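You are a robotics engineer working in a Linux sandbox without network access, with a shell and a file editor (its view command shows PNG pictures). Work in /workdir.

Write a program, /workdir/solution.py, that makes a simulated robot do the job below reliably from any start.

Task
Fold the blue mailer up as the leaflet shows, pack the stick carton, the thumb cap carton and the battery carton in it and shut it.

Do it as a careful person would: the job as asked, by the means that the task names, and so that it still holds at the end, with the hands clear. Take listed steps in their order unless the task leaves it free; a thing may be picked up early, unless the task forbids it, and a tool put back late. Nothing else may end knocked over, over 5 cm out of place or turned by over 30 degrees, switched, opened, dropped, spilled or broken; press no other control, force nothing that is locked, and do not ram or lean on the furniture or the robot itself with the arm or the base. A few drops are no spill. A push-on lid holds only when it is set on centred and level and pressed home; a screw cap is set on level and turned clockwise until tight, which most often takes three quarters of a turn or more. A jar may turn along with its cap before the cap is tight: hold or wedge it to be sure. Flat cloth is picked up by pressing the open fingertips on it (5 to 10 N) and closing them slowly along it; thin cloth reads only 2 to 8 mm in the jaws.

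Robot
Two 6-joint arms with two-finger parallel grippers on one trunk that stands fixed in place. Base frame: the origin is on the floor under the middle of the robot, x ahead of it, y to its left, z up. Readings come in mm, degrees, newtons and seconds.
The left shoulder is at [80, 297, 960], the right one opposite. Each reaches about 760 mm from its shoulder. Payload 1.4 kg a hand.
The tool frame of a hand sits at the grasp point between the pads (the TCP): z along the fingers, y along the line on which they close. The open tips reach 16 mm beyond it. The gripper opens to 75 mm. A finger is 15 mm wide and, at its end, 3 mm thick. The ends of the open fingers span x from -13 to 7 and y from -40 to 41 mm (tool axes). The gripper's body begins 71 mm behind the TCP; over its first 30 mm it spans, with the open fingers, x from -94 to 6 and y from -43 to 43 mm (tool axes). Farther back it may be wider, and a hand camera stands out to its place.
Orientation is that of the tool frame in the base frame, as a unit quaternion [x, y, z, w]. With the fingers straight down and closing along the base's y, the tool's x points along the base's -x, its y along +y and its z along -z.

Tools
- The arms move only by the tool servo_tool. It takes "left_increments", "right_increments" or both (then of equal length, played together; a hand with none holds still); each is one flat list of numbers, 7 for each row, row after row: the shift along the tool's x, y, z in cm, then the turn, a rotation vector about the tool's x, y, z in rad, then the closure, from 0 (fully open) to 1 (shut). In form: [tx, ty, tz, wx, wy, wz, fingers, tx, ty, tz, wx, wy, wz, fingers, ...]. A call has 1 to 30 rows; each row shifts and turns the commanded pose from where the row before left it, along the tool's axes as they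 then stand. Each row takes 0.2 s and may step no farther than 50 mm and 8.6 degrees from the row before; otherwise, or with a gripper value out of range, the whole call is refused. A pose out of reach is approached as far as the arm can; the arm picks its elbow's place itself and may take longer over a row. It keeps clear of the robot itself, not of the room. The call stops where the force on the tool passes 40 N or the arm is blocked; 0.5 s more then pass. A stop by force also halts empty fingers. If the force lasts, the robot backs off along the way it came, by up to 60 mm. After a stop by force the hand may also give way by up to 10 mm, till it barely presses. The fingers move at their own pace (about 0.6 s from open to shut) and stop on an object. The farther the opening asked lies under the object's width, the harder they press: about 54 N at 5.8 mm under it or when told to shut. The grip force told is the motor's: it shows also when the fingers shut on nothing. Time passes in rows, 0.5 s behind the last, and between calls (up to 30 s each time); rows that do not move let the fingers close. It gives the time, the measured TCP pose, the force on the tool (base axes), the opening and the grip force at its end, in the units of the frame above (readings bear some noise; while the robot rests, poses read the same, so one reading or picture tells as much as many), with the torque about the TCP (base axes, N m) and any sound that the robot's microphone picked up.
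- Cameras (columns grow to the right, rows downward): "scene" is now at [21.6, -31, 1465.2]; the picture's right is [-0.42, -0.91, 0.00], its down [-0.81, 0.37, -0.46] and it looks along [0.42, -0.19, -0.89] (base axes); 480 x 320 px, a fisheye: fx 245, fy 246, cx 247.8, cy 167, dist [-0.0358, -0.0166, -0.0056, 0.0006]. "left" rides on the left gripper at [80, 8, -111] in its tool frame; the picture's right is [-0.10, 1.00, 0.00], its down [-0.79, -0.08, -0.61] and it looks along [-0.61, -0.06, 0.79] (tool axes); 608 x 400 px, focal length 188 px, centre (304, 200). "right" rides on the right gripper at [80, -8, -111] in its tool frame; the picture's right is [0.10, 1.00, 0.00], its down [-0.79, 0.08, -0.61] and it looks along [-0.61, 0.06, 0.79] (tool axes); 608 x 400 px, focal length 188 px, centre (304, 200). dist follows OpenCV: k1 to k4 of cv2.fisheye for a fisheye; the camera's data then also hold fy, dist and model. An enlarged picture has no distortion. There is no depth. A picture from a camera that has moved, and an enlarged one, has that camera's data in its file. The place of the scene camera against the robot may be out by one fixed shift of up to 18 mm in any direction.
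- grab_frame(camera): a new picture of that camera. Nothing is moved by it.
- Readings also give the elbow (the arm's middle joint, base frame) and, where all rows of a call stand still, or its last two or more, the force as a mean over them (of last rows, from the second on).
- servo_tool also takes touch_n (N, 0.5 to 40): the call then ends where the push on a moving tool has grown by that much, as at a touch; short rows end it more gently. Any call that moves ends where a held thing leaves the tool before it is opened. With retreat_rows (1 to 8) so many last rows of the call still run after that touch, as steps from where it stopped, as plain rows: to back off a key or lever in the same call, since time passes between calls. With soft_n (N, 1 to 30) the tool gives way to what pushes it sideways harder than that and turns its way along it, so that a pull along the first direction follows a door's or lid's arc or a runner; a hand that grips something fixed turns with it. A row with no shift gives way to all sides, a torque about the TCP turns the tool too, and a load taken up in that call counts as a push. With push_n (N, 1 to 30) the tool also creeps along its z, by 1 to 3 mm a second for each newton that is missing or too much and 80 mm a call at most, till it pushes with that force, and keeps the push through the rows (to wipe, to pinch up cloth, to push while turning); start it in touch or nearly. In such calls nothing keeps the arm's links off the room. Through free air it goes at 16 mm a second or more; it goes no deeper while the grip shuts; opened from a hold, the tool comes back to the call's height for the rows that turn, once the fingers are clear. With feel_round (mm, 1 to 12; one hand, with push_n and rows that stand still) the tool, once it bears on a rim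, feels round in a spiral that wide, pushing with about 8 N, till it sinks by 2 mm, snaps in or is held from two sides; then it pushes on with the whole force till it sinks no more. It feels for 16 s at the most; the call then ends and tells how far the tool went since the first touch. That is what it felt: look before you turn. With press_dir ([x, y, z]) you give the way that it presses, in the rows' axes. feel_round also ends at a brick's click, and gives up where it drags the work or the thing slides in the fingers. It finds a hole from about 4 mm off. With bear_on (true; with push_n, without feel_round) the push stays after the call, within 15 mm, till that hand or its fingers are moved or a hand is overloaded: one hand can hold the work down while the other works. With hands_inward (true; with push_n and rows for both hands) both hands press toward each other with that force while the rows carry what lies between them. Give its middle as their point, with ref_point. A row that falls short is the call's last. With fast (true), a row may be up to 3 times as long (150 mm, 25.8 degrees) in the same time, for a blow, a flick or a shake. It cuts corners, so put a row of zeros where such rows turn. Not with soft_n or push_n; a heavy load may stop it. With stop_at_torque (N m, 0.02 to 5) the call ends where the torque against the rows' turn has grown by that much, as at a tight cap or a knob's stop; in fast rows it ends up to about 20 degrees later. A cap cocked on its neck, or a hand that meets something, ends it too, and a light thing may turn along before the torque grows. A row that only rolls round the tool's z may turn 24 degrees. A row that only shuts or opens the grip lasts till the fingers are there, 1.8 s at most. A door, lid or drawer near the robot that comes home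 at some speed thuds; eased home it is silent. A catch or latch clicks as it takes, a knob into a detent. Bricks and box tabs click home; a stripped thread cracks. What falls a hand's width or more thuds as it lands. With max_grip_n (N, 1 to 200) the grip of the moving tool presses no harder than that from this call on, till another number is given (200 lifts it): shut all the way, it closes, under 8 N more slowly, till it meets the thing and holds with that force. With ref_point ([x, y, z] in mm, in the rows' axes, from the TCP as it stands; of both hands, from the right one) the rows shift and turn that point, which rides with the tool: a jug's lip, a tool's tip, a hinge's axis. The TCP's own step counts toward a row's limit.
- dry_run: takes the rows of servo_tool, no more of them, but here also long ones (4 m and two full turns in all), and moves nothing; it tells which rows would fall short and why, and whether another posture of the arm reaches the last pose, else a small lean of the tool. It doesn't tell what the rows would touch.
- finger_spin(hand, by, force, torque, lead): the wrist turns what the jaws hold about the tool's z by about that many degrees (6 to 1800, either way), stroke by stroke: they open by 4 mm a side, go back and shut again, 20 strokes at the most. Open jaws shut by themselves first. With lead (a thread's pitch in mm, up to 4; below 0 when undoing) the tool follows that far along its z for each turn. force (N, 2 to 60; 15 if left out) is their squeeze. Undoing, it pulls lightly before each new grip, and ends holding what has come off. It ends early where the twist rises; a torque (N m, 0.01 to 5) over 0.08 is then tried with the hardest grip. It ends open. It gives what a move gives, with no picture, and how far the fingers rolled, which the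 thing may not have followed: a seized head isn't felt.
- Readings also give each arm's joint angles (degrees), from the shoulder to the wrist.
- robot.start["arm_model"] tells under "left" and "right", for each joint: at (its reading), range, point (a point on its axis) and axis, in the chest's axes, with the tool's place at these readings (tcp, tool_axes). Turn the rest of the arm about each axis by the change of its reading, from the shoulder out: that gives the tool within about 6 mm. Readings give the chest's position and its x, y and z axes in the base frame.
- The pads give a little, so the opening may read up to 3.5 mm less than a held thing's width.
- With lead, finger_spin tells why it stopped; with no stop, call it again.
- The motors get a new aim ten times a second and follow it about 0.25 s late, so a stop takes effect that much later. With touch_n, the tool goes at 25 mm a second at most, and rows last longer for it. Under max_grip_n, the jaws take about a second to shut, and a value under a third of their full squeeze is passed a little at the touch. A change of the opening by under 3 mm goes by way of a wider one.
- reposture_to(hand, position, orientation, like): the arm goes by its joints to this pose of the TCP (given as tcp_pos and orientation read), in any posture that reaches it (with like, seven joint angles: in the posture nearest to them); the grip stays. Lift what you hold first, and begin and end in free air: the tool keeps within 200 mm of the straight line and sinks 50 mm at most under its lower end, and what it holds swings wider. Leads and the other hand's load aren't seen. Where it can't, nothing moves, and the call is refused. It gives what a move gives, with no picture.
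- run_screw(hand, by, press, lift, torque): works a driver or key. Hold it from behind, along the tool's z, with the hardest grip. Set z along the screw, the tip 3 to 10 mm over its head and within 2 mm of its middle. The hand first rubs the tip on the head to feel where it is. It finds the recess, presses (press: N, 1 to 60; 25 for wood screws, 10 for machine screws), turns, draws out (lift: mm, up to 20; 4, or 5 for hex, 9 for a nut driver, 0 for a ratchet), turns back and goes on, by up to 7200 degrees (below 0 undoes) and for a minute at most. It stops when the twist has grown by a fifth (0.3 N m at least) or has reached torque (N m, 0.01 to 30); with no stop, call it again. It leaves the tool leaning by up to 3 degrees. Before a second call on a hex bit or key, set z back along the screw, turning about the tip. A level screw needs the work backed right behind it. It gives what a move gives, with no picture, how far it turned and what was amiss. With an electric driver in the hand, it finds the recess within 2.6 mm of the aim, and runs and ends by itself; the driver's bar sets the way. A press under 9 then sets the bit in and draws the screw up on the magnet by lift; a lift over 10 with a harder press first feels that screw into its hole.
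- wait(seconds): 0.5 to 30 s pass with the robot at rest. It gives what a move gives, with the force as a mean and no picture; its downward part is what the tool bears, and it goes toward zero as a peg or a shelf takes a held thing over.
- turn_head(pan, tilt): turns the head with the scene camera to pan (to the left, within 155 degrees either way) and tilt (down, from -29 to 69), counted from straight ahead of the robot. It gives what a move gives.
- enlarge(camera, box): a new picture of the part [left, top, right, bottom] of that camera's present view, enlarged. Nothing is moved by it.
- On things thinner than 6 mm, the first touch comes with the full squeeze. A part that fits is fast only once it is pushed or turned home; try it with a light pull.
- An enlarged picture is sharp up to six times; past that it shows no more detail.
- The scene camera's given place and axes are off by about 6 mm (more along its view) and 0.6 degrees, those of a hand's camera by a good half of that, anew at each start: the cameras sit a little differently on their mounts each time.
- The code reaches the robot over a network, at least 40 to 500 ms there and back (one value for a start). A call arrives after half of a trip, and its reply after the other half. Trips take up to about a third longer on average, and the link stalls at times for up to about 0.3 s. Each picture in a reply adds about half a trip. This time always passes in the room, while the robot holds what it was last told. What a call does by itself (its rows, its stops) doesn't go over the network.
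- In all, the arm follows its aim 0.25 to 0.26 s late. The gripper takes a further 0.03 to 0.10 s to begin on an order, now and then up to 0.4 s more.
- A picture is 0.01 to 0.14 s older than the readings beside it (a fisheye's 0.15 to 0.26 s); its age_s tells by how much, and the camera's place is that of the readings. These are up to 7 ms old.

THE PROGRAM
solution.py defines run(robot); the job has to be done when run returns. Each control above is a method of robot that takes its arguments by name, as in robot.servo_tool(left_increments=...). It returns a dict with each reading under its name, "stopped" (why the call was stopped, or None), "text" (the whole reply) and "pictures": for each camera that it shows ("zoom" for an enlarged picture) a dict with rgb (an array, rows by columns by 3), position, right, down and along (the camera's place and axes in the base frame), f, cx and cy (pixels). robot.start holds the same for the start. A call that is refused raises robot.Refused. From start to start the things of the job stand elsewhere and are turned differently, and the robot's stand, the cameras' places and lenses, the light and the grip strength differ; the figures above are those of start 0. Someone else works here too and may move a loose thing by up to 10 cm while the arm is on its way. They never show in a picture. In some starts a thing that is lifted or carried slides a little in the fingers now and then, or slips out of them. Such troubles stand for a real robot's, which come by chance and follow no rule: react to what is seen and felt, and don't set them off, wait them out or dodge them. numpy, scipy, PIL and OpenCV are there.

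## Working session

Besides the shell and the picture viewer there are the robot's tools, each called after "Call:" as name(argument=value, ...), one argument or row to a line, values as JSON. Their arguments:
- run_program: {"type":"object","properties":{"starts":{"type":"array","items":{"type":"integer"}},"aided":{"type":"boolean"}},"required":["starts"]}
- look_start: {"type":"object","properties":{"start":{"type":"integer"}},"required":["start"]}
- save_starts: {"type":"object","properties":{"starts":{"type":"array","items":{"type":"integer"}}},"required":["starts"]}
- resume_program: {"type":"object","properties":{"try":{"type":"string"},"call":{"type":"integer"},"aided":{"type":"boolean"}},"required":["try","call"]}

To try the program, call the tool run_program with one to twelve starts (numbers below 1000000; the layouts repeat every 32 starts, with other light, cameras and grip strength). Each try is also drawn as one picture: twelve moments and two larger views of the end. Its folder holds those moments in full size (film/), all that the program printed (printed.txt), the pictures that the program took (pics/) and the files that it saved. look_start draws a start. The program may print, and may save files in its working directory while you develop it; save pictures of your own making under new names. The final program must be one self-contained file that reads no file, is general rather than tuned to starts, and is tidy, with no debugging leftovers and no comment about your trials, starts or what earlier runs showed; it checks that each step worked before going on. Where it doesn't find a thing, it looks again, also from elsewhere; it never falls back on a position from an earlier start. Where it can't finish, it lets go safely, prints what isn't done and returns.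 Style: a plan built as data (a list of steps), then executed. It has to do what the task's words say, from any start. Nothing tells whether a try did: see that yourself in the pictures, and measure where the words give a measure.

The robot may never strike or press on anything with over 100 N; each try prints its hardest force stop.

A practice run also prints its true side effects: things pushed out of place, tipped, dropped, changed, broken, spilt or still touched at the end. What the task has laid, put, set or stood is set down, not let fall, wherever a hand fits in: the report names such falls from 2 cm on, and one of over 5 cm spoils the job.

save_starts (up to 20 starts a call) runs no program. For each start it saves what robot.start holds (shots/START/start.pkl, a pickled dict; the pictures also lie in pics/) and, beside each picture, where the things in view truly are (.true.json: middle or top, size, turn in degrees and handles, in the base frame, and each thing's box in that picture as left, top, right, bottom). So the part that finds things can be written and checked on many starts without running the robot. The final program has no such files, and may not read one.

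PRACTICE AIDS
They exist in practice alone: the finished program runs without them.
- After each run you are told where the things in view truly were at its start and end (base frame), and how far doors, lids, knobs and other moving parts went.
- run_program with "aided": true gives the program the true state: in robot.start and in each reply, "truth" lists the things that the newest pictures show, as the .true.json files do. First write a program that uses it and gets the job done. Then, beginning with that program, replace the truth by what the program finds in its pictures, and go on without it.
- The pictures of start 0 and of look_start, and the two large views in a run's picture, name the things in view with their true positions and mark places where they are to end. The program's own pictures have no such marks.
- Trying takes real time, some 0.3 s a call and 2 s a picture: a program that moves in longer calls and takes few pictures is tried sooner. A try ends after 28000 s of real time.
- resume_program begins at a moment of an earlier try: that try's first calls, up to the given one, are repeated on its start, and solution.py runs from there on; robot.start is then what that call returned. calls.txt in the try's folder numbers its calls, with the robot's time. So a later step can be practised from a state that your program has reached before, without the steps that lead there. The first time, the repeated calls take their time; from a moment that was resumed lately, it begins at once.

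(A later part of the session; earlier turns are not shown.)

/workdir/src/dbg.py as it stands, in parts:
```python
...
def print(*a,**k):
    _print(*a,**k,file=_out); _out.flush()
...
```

```bash
cd /workdir; for n in 13 20 29 31; do echo "=== $n"; grep -v "^      " runs/101_start$n/log.txt | grep -v resync| grep -v "^    look" | grep -v "^[0-9]* .* c[0-9]" | cut -c1-190; done; for n in 3 10 25; do echo "=== $n"; grep -v "^      " runs/101_start$n/log.txt | grep -v resync| tail -22| cut -c1-170; done
```

```text
=== 13
   >> 193 stopped in row 4 (left hand): the held thing left the tool; the commanded pose is now the measured one
   >> 271 heard: click
   >> 296 heard: click
   patch orange 0.0
   patch green 0.91
   patch white 0.18
   patch orange 0.0
   patch green 0.91
   patch white 0.9
   patch orange 0.72
   patch green 0.88
   patch white 0.64
END 395 2759s M(396,22,0) BW=91 FW=89 LBE=90 LFE=90 LIW=93 LLW=97 LOW=90 LWT=87 L=88 RBE=89 RFE=90 RIW=97 RLW=89 ROW=90 RWT=95 TF=91
=== 20
   >> 227 heard: click
   >> 250 heard: click
   patch orange 0.0
   patch green 0.92
   patch white 0.21
   patch orange 0.73
   patch green 0.92
   patch white 0.21
   patch orange 0.61
   patch green 0.92
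   patch white 0.96
   >> 318 right hand out of reach, approached as far as the arm can: row 10 (row 10: joint 4 at its end (1 is at the shoulder); sh
  ! failed 318 a pose was out of reach ['fold_tuck:1604', '_go3:1885'] M(394,19,0) 
  ! check 322 M(395,18,0) 
   >> 326 right hand out of reach, approached as far as the arm can: row 10 (row 10: joint 4 at its end (1 is at the shoulder); sh
  ! failed 326 a pose was out of reach ['fold_tuck:1604', '_go3:1885'] M(395,18,1) 
  ! check 330 M(396,18,1) 
   >> 331 stopped in row 4 (left hand): the force on the tool passed its limit at 44 N (the readings are from after the stop); the
  ! failed 331 stopped in row 4 (left hand): the force on the tool passed its limit at 44 N (the readings ['fold_tuck:1600', 'take:857', 'bear_down:870'] M(387,10,0) 
  ! check 335 M(391,15,0) 
   >> 369 stopped in row 26 (right hand): the held thing left the tool; the commanded pose is now the measured one
END 376 2525s M(401,19,0) BW=91 FW=89 LBE=90 LFE=90 LIW=92 LLW=93 LOW=90 LWT=88 L=88 RBE=89 RFE=90 RIW=93 RLW=93 ROW=90 RWT=87 TF=92
=== 29
   >> 176 stopped in row 5 (left hand): the held thing left the tool; the commanded pose is now the measured one
   >> 251 stopped in row 27 (left hand): the force on the tool passed its limit at 40 N (the readings are from after the stop); th
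  ! failed 251 stopped in row 27 (left hand): the force on the tool passed its limit at 40 N (the reading ['roll_side:1539', '_go3:1885'] M(403,25,-1) 
  ! check 256 M(401,24,-2) 
   >> 258 stopped in row 18 (left hand): the force on the tool passed its limit at 40 N (the readings are from after the stop); th
  ! failed 258 stopped in row 18 (left hand): the force on the tool passed its limit at 40 N (the reading ['roll_side:1539', '_go3:1885'] M(407,26,-3) 
  ! check 263 M(404,26,-4) RBE=87
   >> 270 heard: click
   >> 298 heard: click
  ! failed 320 the thumb cap carton is not where it was ['pack:1266', 'pick_up:1097', 'look_again:1107'] M(398,104,22) 
   >> 321 right hand out of reach, approached as far as the arm can: row 9 (row 9: joint 4 at its end (1 is at the shoulder); shor
   patch orange 0.0
   patch green 0.0
   patch white 0.0
  ! check 330 M(398,104,22) 
   patch orange 0.0
   patch green 0.9
   patch white 0.19
   patch orange 0.0
   patch green 0.9
   patch white 0.9
   patch orange 0.73
   patch green 0.89
   patch white 0.67
  ! failed 387 the fingers have not got the tuck flap ['fold_tuck:1608'] M(395,24,0) 
  ! check 392 M(396,24,0) 
  ! failed 397 the fingers have not got the tuck flap ['fold_tuck:1608'] M(398,25,1) 
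  ! check 401 M(398,25,0) 
  ! check 446 M(401,24,0) 
  ! check 447 M(401,24,0) 
END 458 2816s M(403,23,0) BW=89 FW=88 LBE=89 LFE=90 LIW=94 LLW=98 LOW=90 LWT=85 L=92 RBE=89 RFE=90 RIW=99 RLW=99 ROW=90 RWT=80 TF=88
=== 31
   >> 112 stopped in row 8 (right hand): the force on the tool passed its limit at 40 N (the readings are from after the stop); th
  ! failed 112 stopped in row 8 (right hand): the force on the tool passed its limit at 40 N (the reading ['clear_cartons:1224', '<genexpr>:1224', 'carry_aside:1166'] M(361,218,-28) 
   >> 301 heard: click
   >> 324 heard: click
   patch orange 0.0
   patch green 0.92
   patch white 0.2
   patch orange 0.69
   patch green 0.92
   patch white 0.2
   patch orange 0.66
   patch green 0.89
   patch white 0.96
   >> 404 stopped in row 10 (right hand): the held thing left the tool; the commanded pose is now the measured one
END 440 2422s M(400,19,1) BW=91 FW=89 LBE=90 LFE=90 LIW=92 LLW=99 LOW=90 LWT=88 L=78 RBE=89 RFE=90 RIW=92 RLW=97 ROW=90 RWT=88 TF=100
=== 3
    look 243 e(-1,-1,1) LOW=92/90 mis101
15 roll the left wall over c243 1608s  M(384,11,1) 
    look 248 e(1,-1,-1)  mis0
    look 252 e(1,-1,-0) ROW=15/10 mis0
    look 255 e(0,-1,-0) ROW=27/58 mis0
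16 loosen the right side flap c255 1693s  M(375,12,0) 
    look 258 e(1,-1,-0)  mis0
   >> 262 right hand out of reach, approached as far as the arm can: row 10 (row 10: the arm would meet the other arm; short by 11
  ! failed 262 a pose was out of reach ['roll_side:1540', '_go3:1885'] M(389,12,-1) RBE=90 RIW=66 ROW=90 RWT=91
    look 267 e(1,-0,0) ROW=51/90 RWT=56/50 RIW=25/32 mis0
  ! check 267 M(388,12,-2) 
   >> 268 left hand out of reach, approached as far as the arm can: row 2 (row 2: the arm would meet the robot's body; short by 21
  ! failed 268 a pose was out of reach ['roll_side:1537', 'steady:1326', 'relieve:861'] M(388,12,-2) 
    look 272 e(1,-0,0) ROW=51/90 RWT=56/50 RIW=25/32 mis0
  ! check 272 M(388,12,-2) 
   >> 273 left hand out of reach, approached as far as the arm can: row 1 (row 1: the arm would meet the robot's body; short by 19
  ! failed 273 a pose was out of reach ['roll_side:1537', 'steady:1326', 'relieve:861'] M(388,12,-2) 
    look 277 e(1,-0,0) ROW=51/90 RWT=56/50 RIW=25/32 mis0
  ! check 277 M(388,12,-2) 
   >> 278 left hand out of reach, approached as far as the arm can: row 1 (row 1: the arm would meet the robot's body; short by 19
  ! failed 278 a pose was out of reach ['roll_side:1537', 'steady:1326', 'relieve:861'] M(388,12,-2) 
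17 roll the right wall over c281 1815s a pose was out of reach M(388,12,-2) 
=== 10
0 find the blank c13 28s  M(397,264,26) 
1 calibrate the hands c34 129s  M(397,264,26) 
2 clear the cartons away c93 327s  M(397,264,26) 
3 lay the blank square c119 487s  M(372,81,3) 
4 calibrate the hands at the c152 620s  M(372,81,3) 
    look 158 e(1,0,-0) FW=-7/0 mis0
  ! check 158 M(371,81,3) 
    look 159 e(1,0,-0) FW=-11/0 mis0
  ! check 159 M(371,81,3) 
    look 165 e(1,-1,-0) FW=7/11 mis0
  ! check 165 M(371,81,3) 
    look 166 e(1,-1,-1) FW=5/11 mis0
  ! check 166 M(371,81,3) 
    look 172 e(1,-1,-1) FW=6/13 mis0
  ! check 172 M(371,81,3) 
    look 173 e(1,-1,-1) FW=6/13 mis0
  ! check 173 M(371,81,3) 
    look 179 e(1,0,-1) FW=6/13 mis0
  ! check 179 M(370,81,3) 
5 lift the front wall's edge c179 763s its check failed M(370,81,3) 
=== 25
12 fold the left front ear in c188 1124s  M(398,27,-2) 
    look 193 e(1,2,0) LOW=13/12 mis1449
    look 196 e(1,2,0) LOW=22/58 mis1481
13 loosen the left side flap c196 1180s  M(402,26,-3) 
    look 200 e(-0,3,-0) BW=66/65 mis1165
    look 205 e(0,2,-0) BW=89/89 FW=91/91 mis49
14 set the back wall upright c205 1253s  M(403,26,-2) 
    look 216 e(-0,3,0) LOW=48/47 mis0
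  ! check 216 M(398,24,-3) 
    look 217 e(-0,3,0) LOW=48/47 LWT=98/38 LIW=6/66 mis0
  ! check 217 M(398,24,-3) 
    look 228 e(-0,0,1) LOW=44/37 mis3874
  ! check 228 M(404,40,-14) 
    look 229 e(1,0,1) LOW=42/37 LWT=45/39 LIW=54/64 mis3908
  ! check 229 M(404,40,-14) 
    look 240 e(-0,-4,2) LOW=27/6 mis4133
  ! check 240 M(401,40,-12) 
    look 241 e(0,-4,2) LOW=25/6 LWT=126/38 LIW=102/65 mis3939
  ! check 241 M(401,40,-12) 
    look 252 e(1,-12,5) LOW=19/6 mis3506
  ! check 252 M(400,40,-12) 
15 roll the left wall over c252 1610s its check failed M(400,40,-12) 
```

```bash
cd /workdir; for n in 1 9 16 0 31 13 29; do echo "=== $n"; awk '/^24 fold the left wing/{p=1} p' runs/101_start$n/log.txt | cut -c1-150; done
```

```text
=== 1
24 fold the left wing c345 2008s  M(404,20,-2) 
      346 l take  [ 5. -4. -2.] F [ 2. -1.  6.] w0.0 M(404,20,-2) 
      347 l bear_down  [ 7. -4. -4.] F [ 3. -2. 24.] w0.0 M(404,20,-2) 
      348 r release  [ 2. -1.  1.] F [-0.  1. -1.] w25.4 M(404,20,-2) 
    look 349 e(-0,2,0) L=3/2 TF=65/67 mis2315
      350 r shut_lid  [ 2.  1. -0.] F [ 1.  3. -0.] w62.7 M(404,20,-2) 
   >> 351 stopped in row 27 (right hand): the held thing left the tool; the commanded pose is now the measured one
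      352 r shut_lid  [ 1. -3. -3.] F [ 0. -1.  4.] w38.9 M(410,22,-2) L=61 RLW=89 TF=114
      353 r shut_lid  [4. 4. 3.] F [ 3. -2. 19.] w75.0 M(369,24,-11) TF=119
      355 r shut_lid  [ 4.  3. -2.] F [ 1. -2. -2.] w74.8 M(372,24,-10) L=34 TF=77
      356 l release  [ 3. -2. -4.] F [-1. -0. -2.] w0.0 M(372,24,-10) 
    look 358 e(0,2,0) L=92/34 TF=90/77 mis970
25 shut the lid c358 2130s  M(372,24,-10) 
END 358 2130s M(372,24,-10) BW=87 FW=91 LBE=90 LFE=90 LIW=92 LLW=94 LOW=90 LWT=87 L=34 RBE=89 RFE=90 RIW=97 RLW=89 ROW=90 RWT=83 TF=77
=== 9
24 fold the left wing c390 2359s  M(398,11,0) 
      391 l take  [ 2. -2. -2.] F [ 2. -0.  8.] w0.0 M(398,11,0) 
      392 l bear_down  [ 4. -5. -6.] F [ 2. -2. 23.] w0.0 M(398,11,0) 
      393 r release  [ 1.  2. -1.] F [-0.  2. -2.] w25.4 M(401,11,2) BW=84
    look 394 e(-1,12,-0) L=0/0 TF=68/81 mis5683
      395 r shut_lid  [ 1.  0. -4.] F [-0.  2. -0.] w61.6 M(401,11,2) 
      397 r shut_lid  [  4. -11. -11.] F [ 1. -1.  4.] w40.2 M(402,10,2) L=71 TF=114
      398 r shut_lid  [ 6.  6. -1.] F [ 3. -1. 16.] w74.5 M(402,10,2) L=86 TF=59
      400 r shut_lid  [ 4.  3. -2.] F [ 0.  1. -1.] w74.5 M(402,10,2) BW=91 L=53 TF=66
      401 l release  [-2. -1. -2.] F [-1. -1. -2.] w0.0 M(402,10,2) 
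    look 403 e(-1,1,1) L=75/53 TF=88/66 mis0
  ! check 403 M(402,10,2) 
    look 404 e(-1,1,-1) L=58/53 mis0
  ! check 404 M(402,10,2) 
      405 l take  [ 4. -3. -3.] F [ 2. -1.  8.] w0.0 M(402,10,2) 
      406 l bear_down  [ 5. -7. -8.] F [ 3. -2. 24.] w0.0 M(402,10,2) 
    look 407 e(-1,1,1) L=58/53 TF=60/66 mis0
      408 r shut_lid  [ 1.  1. -2.] F [ 1. -1.  2.] w64.0 M(402,10,2) TF=72
      409 r shut_lid  [  3. -12. -14.] F [ 1. -3.  6.] w39.0 M(407,10,5) L=74 TF=89
      410 r shut_lid  [ 7.  3. -1.] F [ 3. -2. 18.] w74.9 M(407,10,5) L=86 TF=49
      412 r shut_lid  [ 5.  3. -4.] F [-0.  0. -2.] w74.9 M(408,10,5) L=54 TF=64
      413 l release  [-0.  1. -2.] F [ 1.  0. -3.] w0.0 M(408,9,5) 
    look 415 e(-2,1,-0) L=60/54 TF=84/64 mis0
  ! check 415 M(408,9,5) 
    look 416 e(-2,1,-0) L=76/54 mis0
  ! check 416 M(408,9,5) 
      417 l take  [ 3. -2. -3.] F [ 2. -1. 12.] w0.0 M(408,9,5) 
      418 l bear_down  [ 5. -6. -7.] F [ 3. -2. 25.] w0.0 M(408,9,5) 
    look 419 e(-1,1,-0) L=76/54 TF=85/64 mis0
      420 r shut_lid  [57. 17. -7.] F [12. -1.  4.] w55.8 M(424,20,14) t5 RLW=102 TF=75
      421 r shut_lid  [ 50.  14. -10.] F [9. 1. 7.] w41.0 M(430,25,17) t7 TF=90
      422 r shut_lid  [59. 19. -5.] F [13. -1. 25.] w74.9 M(430,26,17) RLW=107 TF=76
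      424 r shut_lid  [ 23.   3. -16.] F [ 2.  1. -3.] w74.9 M(421,19,10) t14 LLW=107 RLW=98 TF=72
      425 l release  [ 5. -4. -6.] F [ 0. -1. -3.] w0.0 M(396,73,9) t10 BW=86 LLW=113 L=28
    look 427 e(-1,4,-0) L=93/28 TF=90/72 mis532
25 shut the lid c427 2679s  M(393,63,4) LLW=99
END 427 2679s M(393,63,4) BW=86 FW=91 LBE=89 LFE=90 LIW=91 LLW=99 LOW=90 LWT=89 L=28 RBE=89 RFE=90 RIW=96 RLW=95 ROW=90 RWT=83 TF=72
=== 16
24 fold the left wing c358 2194s  M(395,19,0) 
      359 l take  [ 13. -12. -18.] F [ 0.  0. -0.] w0.0 M(395,19,0) 
      360 l bear_down  [ 45. -49. -57.] F [ 0. -0.  0.] w0.0 M(395,19,0) 
      361 l release  [0. 2. 2.] F [-1. -1. -1.] w0.0 M(395,19,0) 
  ! failed 361 the fingertips have slid off the card ['shut_lid:1658', 'take:857', 'bear_down:873'] M(395,19,0) 
      362 l back_off  [-0. -1.  5.] F [-1. -1. -2.] w14.0 M(395,19,0) BW=85
      363 l park  [ 4.  2. -2.] F [-1. -0. -0.] w0.0 M(395,19,0) 
   resync left [array([ 1.,  2., -0.]), array([-0.,  3., -1.])] [[-0.4, -0.6, -0.3], [-0.4, -0.3, -0.2]]
    look 366 e(-0,4,-0) L=6/2 mis3756
  ! check 366 M(395,19,0) 
      367 l take  [ 4. -4. -2.] F [ 2. -3.  9.] w0.0 M(395,19,0) 
      368 l bear_down  [ 5. -4. -3.] F [ 2. -3. 23.] w0.0 M(395,19,0) 
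      369 r release  [ 2. -4. -4.] F [-0. -1. -2.] w25.2 M(395,19,0) 
    look 370 e(1,4,-0) L=6/2 TF=61/63 mis3825
      371 r shut_lid  [13. 16. 12.] F [6. 4. 4.] w63.6 M(405,21,6) t13 LIW=92 LWT=87 RLW=106 TF=83
   >> 372 stopped in row 28 (right hand): the held thing left the tool; the commanded pose is now the measured one
   >> 373 stopped in row 5 (right hand): the held thing left the tool; the commanded pose is now the measured one
      374 r shut_lid  [ 9. -1. -8.] F [ 3. -0.  2.] w39.2 M(373,63,-36) t3 BW=91 L=22 RLW=139
      375 r shut_lid  [ 20. -24. -27.] F [-0. -1.  9.] w75.0 M(366,73,-44) RLW=96
      377 r shut_lid  [-1.  3.  5.] F [ 0. -0. -2.] w74.8 M(369,76,-43) L=3 TF=75
      378 l release  [-2.  1. -2.] F [-1. -2. -1.] w0.0 M(390,54,-47) 
    look 380 e(-4,33,21) L=118/2 TF=31/75 mis10414
25 shut the lid c380 2376s  M(390,54,-47) 
END 380 2376s M(390,54,-47) BW=91 FW=91 LBE=90 LFE=90 LIW=92 LLW=98 LOW=90 LWT=87 RBE=90 RFE=90 RIW=101 RLW=96 ROW=90 RWT=78 TF=75
=== 0
24 fold the left wing c430 2898s  M(402,14,0) 
      431 l take  [ 4. -3. -2.] F [ 2. -4.  9.] w0.0 M(403,14,0) LBE=90
      432 l bear_down  [ 6. -5. -5.] F [ 2. -3. 23.] w0.0 M(403,14,0) 
      433 r release  [-0.  1.  2.] F [ 1.  1. -1.] w25.5 M(403,14,0) BW=86
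    look 434 e(-1,2,-1) L=6/2 TF=74/74 mis3562
      435 r shut_lid  [2. 3. 0.] F [1. 3. 0.] w59.0 M(403,14,0) L=8 TF=77
   >> 436 stopped in row 26 (right hand): the held thing left the tool; the commanded pose is now the measured one
      437 r shut_lid  [ 1. -6. -5.] F [ 1. -0.  4.] w39.5 M(403,13,0) L=64 TF=115
      438 r shut_lid  [ 6.  7. -6.] F [ 2. -1. 14.] w74.9 M(403,13,0) L=92 TF=88
      440 r shut_lid  [ 4.  2. -3.] F [ 1. -1. -1.] w74.9 M(404,13,0) BW=91 L=79 TF=99
      441 l release  [ 3. -3. -4.] F [-0. -1. -2.] w0.0 M(403,13,0) 
    look 443 e(-1,1,-0) L=91/79 TF=90/99 mis0
25 shut the lid c443 3068s  M(403,13,0) 
END 443 3068s M(403,13,0) BW=91 FW=89 LBE=90 LFE=90 LIW=96 LLW=97 LOW=90 LWT=83 L=79 RBE=89 RFE=90 RIW=92 RLW=97 ROW=90 RWT=87 TF=99
=== 31
24 fold the left wing c427 2307s  M(398,20,0) 
      428 l take  [ 5. -2. -3.] F [ 1. -0.  9.] w0.0 M(398,20,0) 
      429 l bear_down  [ 7. -4. -7.] F [ 3. -3. 24.] w0.0 M(398,20,0) 
      430 r release  [ 0. -0.  0.] F [-1.  1. -2.] w25.4 M(398,20,0) 
    look 431 e(-1,4,0) L=14/1 TF=67/69 mis2936
      432 r shut_lid  [-0.  4.  4.] F [-1.  2.  1.] w61.8 M(399,20,1) L=7 TF=84
      434 r shut_lid  [ 4. -7. -7.] F [ 1. -5.  5.] w39.2 M(400,20,1) L=66 TF=114
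      435 r shut_lid  [ 7.  4. -6.] F [ 1.  1. 15.] w74.9 M(400,20,1) L=92 TF=88
      437 r shut_lid  [4. 2. 0.] F [-0.  0. -2.] w74.9 M(400,20,1) BW=91 L=78 TF=100
      438 l release  [ 1.  1. -1.] F [-1. -0. -1.] w0.0 M(400,19,1) 
    look 440 e(-1,3,0) L=95/78 TF=90/100 mis0
25 shut the lid c440 2422s  M(400,19,1) 
END 440 2422s M(400,19,1) BW=91 FW=89 LBE=90 LFE=90 LIW=92 LLW=99 LOW=90 LWT=88 L=78 RBE=89 RFE=90 RIW=92 RLW=97 ROW=90 RWT=88 TF=100
=== 13
24 fold the left wing c382 2617s  M(395,22,0) 
      383 l take  [ 8. -5. -3.] F [ 2. -2.  5.] w0.0 M(396,22,0) 
      384 l bear_down  [10. -6. -6.] F [ 1. -2. 21.] w0.0 M(396,22,0) 
      385 r release  [ 2. -1. -0.] F [-2. -2. -1.] w25.6 M(396,22,0) BW=87
    look 386 e(1,2,-0) L=10/1 TF=70/69 mis3900
      387 r shut_lid  [1. 3. 0.] F [-1.  4. -0.] w60.8 M(398,23,1) L=7 TF=76
      389 r shut_lid  [ 0. -5. -2.] F [-0. -1.  4.] w39.2 M(396,22,0) L=62 RLW=89 RWT=95 TF=115
      390 r shut_lid  [ 8.  5. -7.] F [ 2.  0. 15.] w74.9 M(396,22,0) L=92 TF=88
      392 r shut_lid  [ 5.  2. -0.] F [ 0. -0. -1.] w74.9 M(396,22,0) BW=91 L=88 TF=91
      393 l release  [-0. -3.  3.] F [-2. -2. -2.] w0.0 M(396,22,0) 
    look 395 e(1,5,0) L=103/88 TF=77/91 mis0
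25 shut the lid c395 2758s  M(396,22,0) 
END 395 2759s M(396,22,0) BW=91 FW=89 LBE=90 LFE=90 LIW=93 LLW=97 LOW=90 LWT=87 L=88 RBE=89 RFE=90 RIW=97 RLW=89 ROW=90 RWT=95 TF=91
=== 29
24 fold the left wing c433 2621s  M(400,26,1) 
      434 l take  [ 6. -1. -1.] F [ 1. -1.  9.] w0.0 M(401,26,1) 
      435 l bear_down  [ 7. -3. -5.] F [ 4. -4. 26.] w0.0 M(401,26,1) 
      436 r release  [ 1. -0. -0.] F [-0.  1. -3.] w25.4 M(400,25,1) BW=88
    look 437 e(0,-3,-0) L=-3/-1 TF=64/67 mis4066
      438 r shut_lid  [-0.  0. -2.] F [-0.  3. -1.] w61.9 M(401,25,1) L=4 TF=62
      440 r shut_lid  [ 3. -1. -4.] F [ 0. -1.  5.] w38.6 M(401,25,0) L=63 TF=114
      441 r shut_lid  [ 7.  3. -7.] F [ 2. -0. 15.] w75.0 M(401,24,0) L=92 TF=88
      443 r shut_lid  [ 5.  3. -1.] F [ 1. -0. -2.] w75.0 M(401,24,0) BW=91
      444 l release  [-0.  0. -0.] F [-1. -1. -2.] w0.0 M(401,24,0) 
    look 446 e(0,2,1) L=62/91 TF=42/89 mis0
  ! check 446 M(401,24,0) 
    look 447 e(1,0,-0) L=62/91 mis0
  ! check 447 M(401,24,0) 
      448 l take  [ 4. -2.  0.] F [ 2. -2. 10.] w0.0 M(401,24,0) 
      449 l bear_down  [ 7. -5. -5.] F [ 4. -5. 26.] w0.0 M(402,24,0) 
    look 450 e(2,-1,-0) L=62/91 TF=37/89 mis0
      451 r shut_lid  [ 0.  0. -1.] F [ 2. -0.  2.] w69.3 M(402,24,0) 
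      452 r shut_lid  [  6.  -4. -11.] F [1. 0. 3.] w39.5 M(402,23,0) 
      453 r shut_lid  [ 15. -12.  -8.] F [ 6. -2. 22.] w74.5 M(402,23,0) 
      455 r shut_lid  [ 4.  3. -3.] F [ 0. -1. -1.] w75.0 M(403,23,0) 
      456 l release  [0. 0. 0.] F [-1.  0. -2.] w0.0 M(403,23,0) 
    look 458 e(0,6,0) L=90/92 TF=81/88 mis0
25 shut the lid c458 2816s  M(403,23,0) 
END 458 2816s M(403,23,0) BW=89 FW=88 LBE=89 LFE=90 LIW=94 LLW=98 LOW=90 LWT=85 L=92 RBE=89 RFE=90 RIW=99 RLW=99 ROW=90 RWT=80 TF=88
```

```bash
cd /workdir; ls runs/101_start1 runs/101_start1/film; ls runs/101_start1/pics | tail -12; cat mont.py; tail -30 runs/101_start1/calls.txt | cut -c1-200
```

```text
runs/101_start1:
calls.txt
film
film.png
log.txt
pics
printed.txt
solution.py
st_0.pkl
st_1.pkl
st_10.pkl
st_11.pkl
st_12.pkl
st_13.pkl
st_14.pkl
st_15.pkl
st_16.pkl
st_17.pkl
st_18.pkl
st_19.pkl
st_2.pkl
st_20.pkl
st_21.pkl
st_22.pkl
st_23.pkl
st_24.pkl
st_25.pkl
st_26.pkl
st_3.pkl
st_4.pkl
st_5.pkl
st_6.pkl
st_7.pkl
st_8.pkl
st_9.pkl

runs/101_start1/film:
00_0s.png
01_33s.png
02_94s.png
03_119s.png
04_162s.png
05_286s.png
06_379s.png
07_526s.png
08_655s.png
09_704s.png
10_890s.png
11_944s.png
375_zoom.json
375_zoom.png
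383_zoom.json
383_zoom.png
387_zoom.json
387_zoom.png
393_zoom.json
393_zoom.png
397_zoom.json
397_zoom.png
407_zoom.json
407_zoom.png
import sys,cv2,numpy as np
def mont(files,out,cols,scale=1.0):
    ims=[cv2.imread(f) if isinstance(f,str) else f for f in files]
    ims=[cv2.resize(i,None,fx=scale,fy=scale,interpolation=cv2.INTER_AREA if scale<1 else cv2.INTER_CUBIC) for i in ims]
    h=max(i.shape[0] for i in ims);w=max(i.shape[1] for i in ims)
    rows=(len(ims)+cols-1)//cols
    M=np.zeros((rows*h,cols*w,3),np.uint8)
    for k,i in enumerate(ims):
        M[k//cols*h:k//cols*h+i.shape[0],k%cols*w:k%cols*w+i.shape[1]]=i
    cv2.imwrite(out,M)
if __name__=='__main__':
    mont(sys.argv[4:],sys.argv[1],int(sys.argv[2]),float(sys.argv[3]))
329 836.9 s enlarge
330 838.8 s servo_tool
331 845.5 s servo_tool
332 848.2 s servo_tool
333 852.0 s servo_tool
334 858.6 s wait
335 861.5 s servo_tool
336 861.6 s enlarge
337 867.5 s servo_tool
338 869.0 s servo_tool
339 872.7 s servo_tool
340 872.8 s enlarge
341 879.9 s servo_tool
342 883.4 s servo_tool
343 890.1 s wait
344 892.8 s servo_tool
345 893.0 s enlarge
346 899.9 s servo_tool
347 901.2 s servo_tool
348 904.9 s servo_tool
349 905.0 s enlarge
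350 910.3 s servo_tool
351 916.3 s servo_tool
352 918.6 s servo_tool
353 923.1 s servo_tool
354 933.8 s wait
355 935.9 s servo_tool
356 938.3 s servo_tool
357 943.4 s servo_tool
358 943.6 s enlarge
```

```bash
cd /workdir; f(){ ls runs/101_start$1/pics/*zoom.png | tail -$2 | head -1; }; python3 mont.py /tmp/m.png 4 0.7 $(f 1 2) $(f 1 1) $(f 31 2) $(f 31 1) $(f 13 2) $(f 13 1) $(f 29 4) $(f 29 1); python3 -c "
import cv2;print(cv2.imread('$(f 1 1)').shape)"
```

```text
(480, 480, 3)
```

View /tmp/m.png

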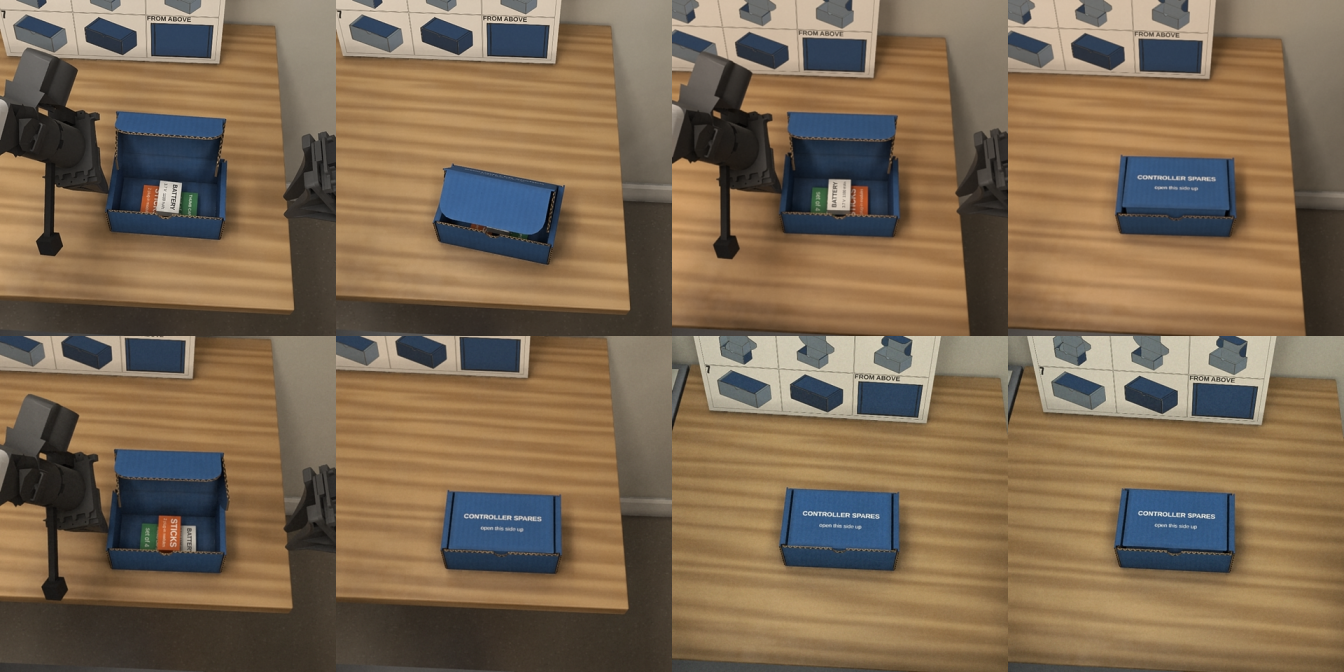

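```bash
cd /workdir; cat mk.sh; cat > solution.py <<'E'
import time
def run(robot):
    print(time.time())
E
```

```text
#!/bin/bash
# mk.sh "LOUD=2;STOP=6" [run_dir_glob step]...
cd /workdir; cat src/p[0-9]* src/dbg.py > solution.py; echo "$1" >> solution.py
[ -n "$X" ] && cat $X >> solution.py
shift
if [ -n "$1" ]; then python3 - "$@" <<'P'
import sys,base64,pickle,glob,zlib,io
class Any:
    def __init__(s,*a,**k): pass
class U(pickle.Unpickler):
    def persistent_load(s,p): return None
    def find_class(s,m,n): return Any if m=='solmod' else super().find_class(m,n)
S=[]
for g,n in zip(sys.argv[1::2],sys.argv[2::2]):
  for d in sorted(glob.glob(f'runs/{g}*' if '_' not in g else f'runs/{g}')):
    try: b=open(f'{d}/st_{n}.pkl','rb').read()
    except OSError: continue
    S.append(base64.b64encode(b)); print('resume',d,'call',U(io.BytesIO(zlib.decompress(b))).load()[1])
open('solution.py','a').write(f"\nSTATE={S!r}\n")
P
fi
python3 -m py_compile solution.py
```

Call:
resume_program(
  try="101_start1",
  call=13,
)

```text
start 1: the program ran to its end; ended at 16 s after 0 calls; force stops 0; side effects: none; picture: runs/102_start1/film.png
truly, at the start (base frame, mm): blue mailer middle [354.0, 169.0, 741.0], turned -89.0 degrees; stick carton middle [537.0, -88.0, 748.0], turned -109.0 degrees; blue mailer inside top [358.0, 169.0, 743.0], turned -89.0 degrees; thumb cap carton middle [358.0, -127.0, 748.0], turned -134.0 degrees; battery carton middle [449.0, -27.0, 748.0], turned 172.0 degrees; blue mailer front wall middle [267.0, 167.0, 741.0], turned to 0.0 degrees (shut 90.0, open 0.0); blue mailer right front ear middle [270.0, 60.0, 741.0], turned to -0.0 degrees (shut 90.0, open 0.0); blue mailer right outer wall middle [355.0, 45.0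, 741.0], turned to -0.0 degrees (shut 90.0, open 0.0); blue mailer right inner wall middle [357.0, -32.0, 741.0], turned to -0.0 degrees (shut 90.0, open 0.0); blue mailer left front ear middle [266.0, 275.0, 741.0], turned to -0.0 degrees (shut 90.0, open 0.0); blue mailer right wall top middle [356.0, 6.0, 741.0], turned to -0.0 degrees (shut 90.0, open 0.0); blue mailer back wall middle [441.0, 170.0, 741.0], turned to -0.0 degrees (shut 90.0, open 0.0); blue mailer right back ear middle [441.0, 62.0, 741.0], turned to 0.0 degrees (shut 90.0, open 0.0); blue mailer left outer wall middle [352.0, 293.0, 741.0], turned to -0.0 degrees (shut 90.0, open 0.0); blue mailer left back ear middle [437.0, 278.0, 741.0], turned to 0.0 degrees (shut 90.0, open 0.0); blue mailer left wall top middle [351.0, 332.0, 741.0], turned to -0.0 degrees (shut 90.0, open 0.0)
truly, at the end (base frame, mm): blue mailer middle [354.0, 169.0, 741.0], turned -89.0 degrees; stick carton middle [537.0, -88.0, 748.0], turned -109.0 degrees; blue mailer inside top [358.0, 169.0, 743.0], turned -89.0 degrees; thumb cap carton middle [358.0, -127.0, 748.0], turned -134.0 degrees; battery carton middle [449.0, -27.0, 748.0], turned 172.0 degrees; blue mailer left inner wall middle [350.0, 369.0, 741.0], turned to -0.0 degrees (shut 90.0, open 0.0); blue mailer left wall top middle [351.0, 332.0, 741.0], turned to -0.0 degrees (shut 90.0, open 0.0); blue mailer left front ear middle [266.0, 275.0, 741.0], turned to -0.0 degrees (shut 90.0, open 0.0); blue mailer left outer wall middle [352.0, 293.0, 741.0], turned to -0.0 degrees (shut 90.0, open 0.0); yellow lead middle [352.0, 524.0, 743.0]; yellow plug middle [423.0, 501.0, 746.0], turned -90.0 degrees; yellow plug middle [423.0, 547.0, 746.0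], turned -90.0 degrees; blue mailer left back ear middle [437.0, 278.0, 741.0], turned to 0.0 degrees (shut 90.0, open 0.0); black lead middle [351.0, 618.0, 743.0]; blue mailer front wall middle [267.0, 167.0, 741.0], turned to 0.0 degrees (shut 90.0, open 0.0); black plug middle [420.0, 595.0, 746.0], turned -90.0 degrees
truly, parts that move: blue mailer front wall turns from 90 (shut) to 0 (open) degrees: 0 at the start, 0 to 0 on the way, 0 at the end; blue mailer right front ear turns from 90 (shut) to 0 (open) degrees: -0 at the start, -0 to -0 on the way, -0 at the end; blue mailer right outer wall turns from 90 (shut) to 0 (open) degrees: -0 at the start, -0 to -0 on the way, -0 at the end; blue mailer right inner wall turns from 90 (shut) to 0 (open) degrees: -0 at the start, -0 to -0 on the way, -0 at the end; blue mailer left front ear turns from 90 (shut) to 0 (open) degrees: -0 at the start, -0 to -0 on the way, -0 at the end; blue mailer right wall top turns from 90 (shut) to 0 (open) degrees: -0 at the start, -0 to -0 on the way, -0 at the end; blue mailer back wall turns from 90 (shut) to 0 (open) degrees: -0 at the start, -0 to -0 on the way, -0 at the end; blue mailer right back ear turns from 90 (shut) to 0 (open) degrees: 0 at the start, 0 to 0 on the way, 0 at the end
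1798072685.2964275
```

Call:
resume_program(
  try="101_start9",
  call=13,
)

```text
start 9: the program ran to its end; ended at 16 s after 0 calls; force stops 0; side effects: none; picture: runs/103_start9/film.png
truly, at the start (base frame, mm): blue mailer middle [460.0, 208.0, 741.0], turned -78.0 degrees; stick carton middle [478.0, -94.0, 748.0], turned 116.0 degrees; blue mailer inside top [463.0, 209.0, 743.0], turned -78.0 degrees; thumb cap carton middle [622.0, 16.0, 748.0], turned -96.0 degrees; battery carton middle [579.0, -106.0, 748.0], turned 85.0 degrees; blue mailer left front ear middle [353.0, 295.0, 741.0], turned to -0.0 degrees (shut 90.0, open 0.0); blue mailer front wall middle [375.0, 190.0, 741.0], turned to 0.0 degrees (shut 90.0, open 0.0); blue mailer left outer wall middle [433.0, 329.0, 741.0], turned to -0.0 degrees (shut 90.0, open 0.0); blue mailer left wall top middle [425.0, 367.0, 741.0], turned to -0.0 degrees (shut 90.0, open 0.0); blue mailer right front ear middle [399.0, 85.0, 741.0], turned to -0.0 degrees (shut 90.0, open 0.0); blue mailer left inner wall middle [417.0, 404.0, 741.0], turned to -0.0 degrees (shut 90.0, open 0.0); blue mailer left back ear middle [520.0, 332.0, 741.0], turned to 0.0 degrees (shut 90.0, open 0.0); blue mailer right outer wall middle [486.0, 87.0, 741.0], turned to -0.0 degrees (shut 90.0, open 0.0); blue mailer back wall middle [545.0, 227.0, 741.0], turned to -0.0 degrees (shut 90.0, open 0.0); blue mailer right wall top middle [494.0, 49.0, 741.0], turned to -0.0 degrees (shut 90.0, open 0.0); blue mailer right back ear middle [566.0, 121.0, 741.0], turned to 0.0 degrees (shut 90.0, open 0.0)
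truly, at the end (base frame, mm): blue mailer middle [460.0, 208.0, 741.0], turned -78.0 degrees; stick carton middle [478.0, -94.0, 748.0], turned 116.0 degrees; blue mailer inside top [463.0, 209.0, 743.0], turned -78.0 degrees; thumb cap carton middle [622.0, 16.0, 748.0], turned -96.0 degrees; battery carton middle [579.0, -106.0, 748.0], turned 85.0 degrees; blue mailer left front ear middle [353.0, 295.0, 741.0], turned to -0.0 degrees (shut 90.0, open 0.0); blue mailer left inner wall middle [417.0, 404.0, 741.0], turned to -0.0 degrees (shut 90.0, open 0.0); blue mailer left wall top middle [425.0, 367.0, 741.0], turned to -0.0 degrees (shut 90.0, open 0.0); blue mailer left outer wall middle [433.0, 329.0, 741.0], turned to -0.0 degrees (shut 90.0, open 0.0); yellow lead middle [452.0, 524.0, 743.0]; blue mailer front wall middle [375.0, 190.0, 741.0], turned to 0.0 degrees (shut 90.0, open 0.0); blue mailer left back ear middle [520.0, 332.0, 741.0], turned to 0.0 degrees (shut 90.0, open 0.0); yellow plug middle [523.0, 501.0, 746.0], turned -90.0 degrees; black lead middle [451.0, 618.0, 743.0]; yellow plug middle [523.0, 547.0, 746.0], turned -90.0 degrees; black plug middle [520.0, 595.0, 746.0], turned -90.0 degrees
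truly, parts that move: blue mailer left front ear turns from 90 (shut) to 0 (open) degrees: -0 at the start, -0 to -0 on the way, -0 at the end; blue mailer front wall turns from 90 (shut) to 0 (open) degrees: 0 at the start, 0 to 0 on the way, 0 at the end; blue mailer left outer wall turns from 90 (shut) to 0 (open) degrees: -0 at the start, -0 to -0 on the way, -0 at the end; blue mailer left wall top turns from 90 (shut) to 0 (open) degrees: -0 at the start, -0 to -0 on the way, -0 at the end; blue mailer right front ear turns from 90 (shut) to 0 (open) degrees: -0 at the start, -0 to -0 on the way, -0 at the end; blue mailer left inner wall turns from 90 (shut) to 0 (open) degrees: -0 at the start, -0 to -0 on the way, -0 at the end; blue mailer left back ear turns from 90 (shut) to 0 (open) degrees: 0 at the start, 0 to 0 on the way, 0 at the end; blue mailer right outer wall turns from 90 (shut) to 0 (open) degrees: -0 at the start, -0 to -0 on the way, -0 at the end
1798072749.303151
```

```bash
cd /workdir; for n in 0 9 10 16 1 3 13 20 22 25 29 31; do echo "=== $n $(grep "^$n " lay.txt | cut -c1-60)"; awk '/^4 calib/{p=1;next} /^5 lift/{exit} p' runs/101_start$n/log.txt | grep -v "park\|! check" | head -8| cut -c1-110; done
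```

```text
=== 0 
      139 l lift_front  [-0. -8. -2.] F [-1. -2. 22.] w74.9 M(367,50,-4) 
      140 l lift_front  [-0. -3. -3.] F [-0. -3. 17.] w61.9 M(365,49,-4) 
      141 l lift_front  [-3.  0. -3.] F [-1.  2.  1.] w74.9 M(366,49,-4) 
    look 143 e(-1,-1,-0) FW=2/0 mis0
    look 144 e(-1,-1,-0) FW=-1/0 mis0
      146 l lift_front  [-1. -7. -2.] F [ 0. -3. 23.] w74.9 M(366,49,-4) 
      147 l lift_front  [-1. -0.  0.] F [-0. -3. 18.] w63.7 M(365,49,-4) FW=39
      148 l lift_front  [-3. -1. -3.] F [-1.  2. -1.] w74.9 M(365,49,-4) FW=11
=== 9 
      154 l lift_front  [ 2. -7. -3.] F [ 0. -3. 20.] w74.9 M(404,55,1) 
      155 l lift_front  [ 3.  0. -2.] F [-1. -3. 16.] w65.1 M(404,55,1) FW=39
      156 l lift_front  [ 1. -1. -0.] F [-1.  1.  0.] w74.9 M(404,55,1) FW=14
    look 158 e(1,-1,0) FW=4/14 mis0
    look 159 e(-0,-1,0) FW=5/14 mis0
      161 l lift_front  [ 1. -7. -3.] F [-1. -1. 20.] w74.9 M(403,55,1) t7 FW=7
      162 l lift_front  [ 3.  1. -1.] F [-0. -4. 17.] w64.0 M(403,55,1) FW=39
      163 l lift_front  [ 0. -0.  0.] F [-1.  1.  0.] w74.9 M(403,55,1) FW=14
=== 10 10 tab x280..810 y-112..648 M(397,264,26) s(379,35)r463 t(60
      154 l lift_front  [ 1. -7. -2.] F [ 1. -2. 22.] w74.8 M(372,81,3) 
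      155 l lift_front  [ 2. -1. -3.] F [ 1. -2. 15.] w61.8 M(371,81,3) 
      156 l lift_front  [ 0. -0.  0.] F [-2.  4. -1.] w74.7 M(371,81,3) 
    look 158 e(1,0,-0) FW=-7/0 mis0
    look 159 e(1,0,-0) FW=-11/0 mis0
      161 l lift_front  [ 3. -6. -2.] F [-1. -2. 21.] w74.8 M(371,81,3) 
      162 l lift_front  [ 3.  0. -0.] F [-1. -2. 16.] w63.1 M(371,81,3) FW=38
      163 l lift_front  [0. 0. 1.] F [-2.  3. -1.] w74.7 M(371,81,3) FW=11
=== 16 16 tab x344..948 y-294..506 M(449,59,28) s(658,-178)r610 t(5
      125 l lift_front  [ 4. -2. -1.] F [-0. -2. 19.] w74.2 M(400,51,5) 
      126 l lift_front  [ 4.  3. -2.] F [ 1. -4. 17.] w60.5 M(399,51,5) 
      127 l lift_front  [ 2.  1. -1.] F [-3.  3. -0.] w75.0 M(399,51,5) 
    look 129 e(0,-0,-1) FW=2/2 mis0
    look 130 e(0,-1,-1) FW=2/2 mis0
      132 l lift_front  [ 5. -2. -1.] F [ 1. -3. 22.] w74.8 M(399,51,5) 
      133 l lift_front  [4. 2. 0.] F [ 2. -5. 16.] w67.5 M(399,51,5) FW=41
      134 l lift_front  [ 0.  2. -1.] F [-3.  3. -0.] w75.0 M(399,51,5) FW=15
=== 1 
      144 l lift_front  [ 0. -5.  1.] F [ 1.  1. 24.] w74.6 M(387,61,0) 
      145 l lift_front  [ 1. -1.  1.] F [ 1. -6. 18.] w63.8 M(385,62,0) FW=38
      146 l lift_front  [-1.  1.  0.] F [-1.  4. -0.] w75.0 M(385,62,0) FW=12
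    look 148 e(1,-1,0) FW=14/12 mis0
=== 3 
      132 l lift_front  [ 2. -8. -2.] F [-0.  0. 23.] w74.6 M(395,56,0) 
      133 l lift_front  [ 3. -3.  1.] F [ 1. -2. 16.] w64.1 M(391,56,0) FW=39
      134 l lift_front  [ 1. -3. -1.] F [-1.  2. -2.] w74.5 M(392,56,0) FW=12
    look 136 e(-1,-1,-0) FW=15/12 mis0
=== 13 13 tab x274..884 y-180..642 M(452,245,-25) s(478,10)r520 t(4
      154 l lift_front  [ 2. -6. -2.] F [-1. -3. 22.] w74.9 M(375,54,-2) 
      155 l lift_front  [2. 0. 0.] F [-2. -1. 16.] w64.1 M(374,54,-2) FW=39
      156 l lift_front  [ 1. -1. -1.] F [-1.  1.  0.] w74.5 M(375,54,-2) FW=13
    look 158 e(1,-2,1) FW=14/13 mis0
=== 20 20 tab x246..752 y-166..564 M(371,124,13) s(353,-146)r331 t(
      128 l lift_front  [ 0. -3.  1.] F [-0.  2. 22.] w74.5 M(388,61,3) 
      129 l lift_front  [ 0. -0.  1.] F [ 1. -4. 17.] w65.2 M(387,61,3) FW=38
      130 l lift_front  [-2.  3. -1.] F [-1.  2. -1.] w75.1 M(388,62,3) FW=14
    look 132 e(1,-1,-0) FW=17/14 mis0
=== 22 22 tab x204..928 y-268..648 M(283,29,13) s(381,-243)r326 t(5
      139 l lift_front  [ 3. -3. -0.] F [-0.  3. 18.] w74.2 M(361,46,4) 
      140 l lift_front  [ 5. -0. -0.] F [-1. -3. 15.] w64.7 M(360,46,4) FW=38
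      141 l lift_front  [1. 4. 4.] F [-1.  1. -1.] w74.9 M(361,47,4) FW=14
    look 143 e(-0,-1,0) FW=16/14 mis0
=== 25 25 tab x306..924 y-230..596 M(384,150,4) s(513,-55)r515 t(32
      112 l lift_front  [ 3. -2.  0.] F [-0. -3. 21.] w74.9 M(374,68,0) 
      113 l lift_front  [0. 2. 0.] F [ 1. -4. 16.] w67.7 M(374,67,0) FW=39
      114 l lift_front  [1. 4. 0.] F [-2.  4.  1.] w74.6 M(375,67,0) FW=15
    look 116 e(0,-1,-0) FW=7/15 mis0
    look 117 e(0,-1,-0) FW=7/15 mis0
      119 l lift_front  [ 3. -1.  0.] F [ 1. -4. 21.] w74.9 M(375,67,0) 
      120 l lift_front  [ 1.  3. -0.] F [-0. -4. 16.] w65.5 M(374,67,0) FW=52
      121 l lift_front  [0. 3. 1.] F [-3.  3.  0.] w74.9 M(374,68,0) FW=21
=== 29 29 tab x196..796 y-264..564 M(348,96,12) s(420,-203)r373 t(5
      139 l lift_front  [3. 0. 2.] F [ 2.  2. 23.] w73.9 M(371,61,3) 
      140 l lift_front  [3. 1. 1.] F [-0. -3. 16.] w67.2 M(369,61,3) FW=38
      141 l lift_front  [ 2.  6. -0.] F [-1.  3.  1.] w74.5 M(370,61,3) FW=14
    look 143 e(0,-1,1) FW=17/14 mis106
=== 31 31 tab x180..758 y-182..644 M(361,218,-28) s(321,-131)r311 t
      204 l lift_front  [ 3. -5. -1.] F [ 0.  2. 23.] w74.2 M(376,58,-2) 
      205 l lift_front  [ 4. -2. -0.] F [-1. -1. 16.] w64.3 M(374,58,-2) FW=38
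      206 l lift_front  [ 2.  1. -3.] F [-1.  2.  0.] w75.0 M(375,58,-2) FW=12
    look 208 e(-0,-0,0) FW=14/12 mis0
```

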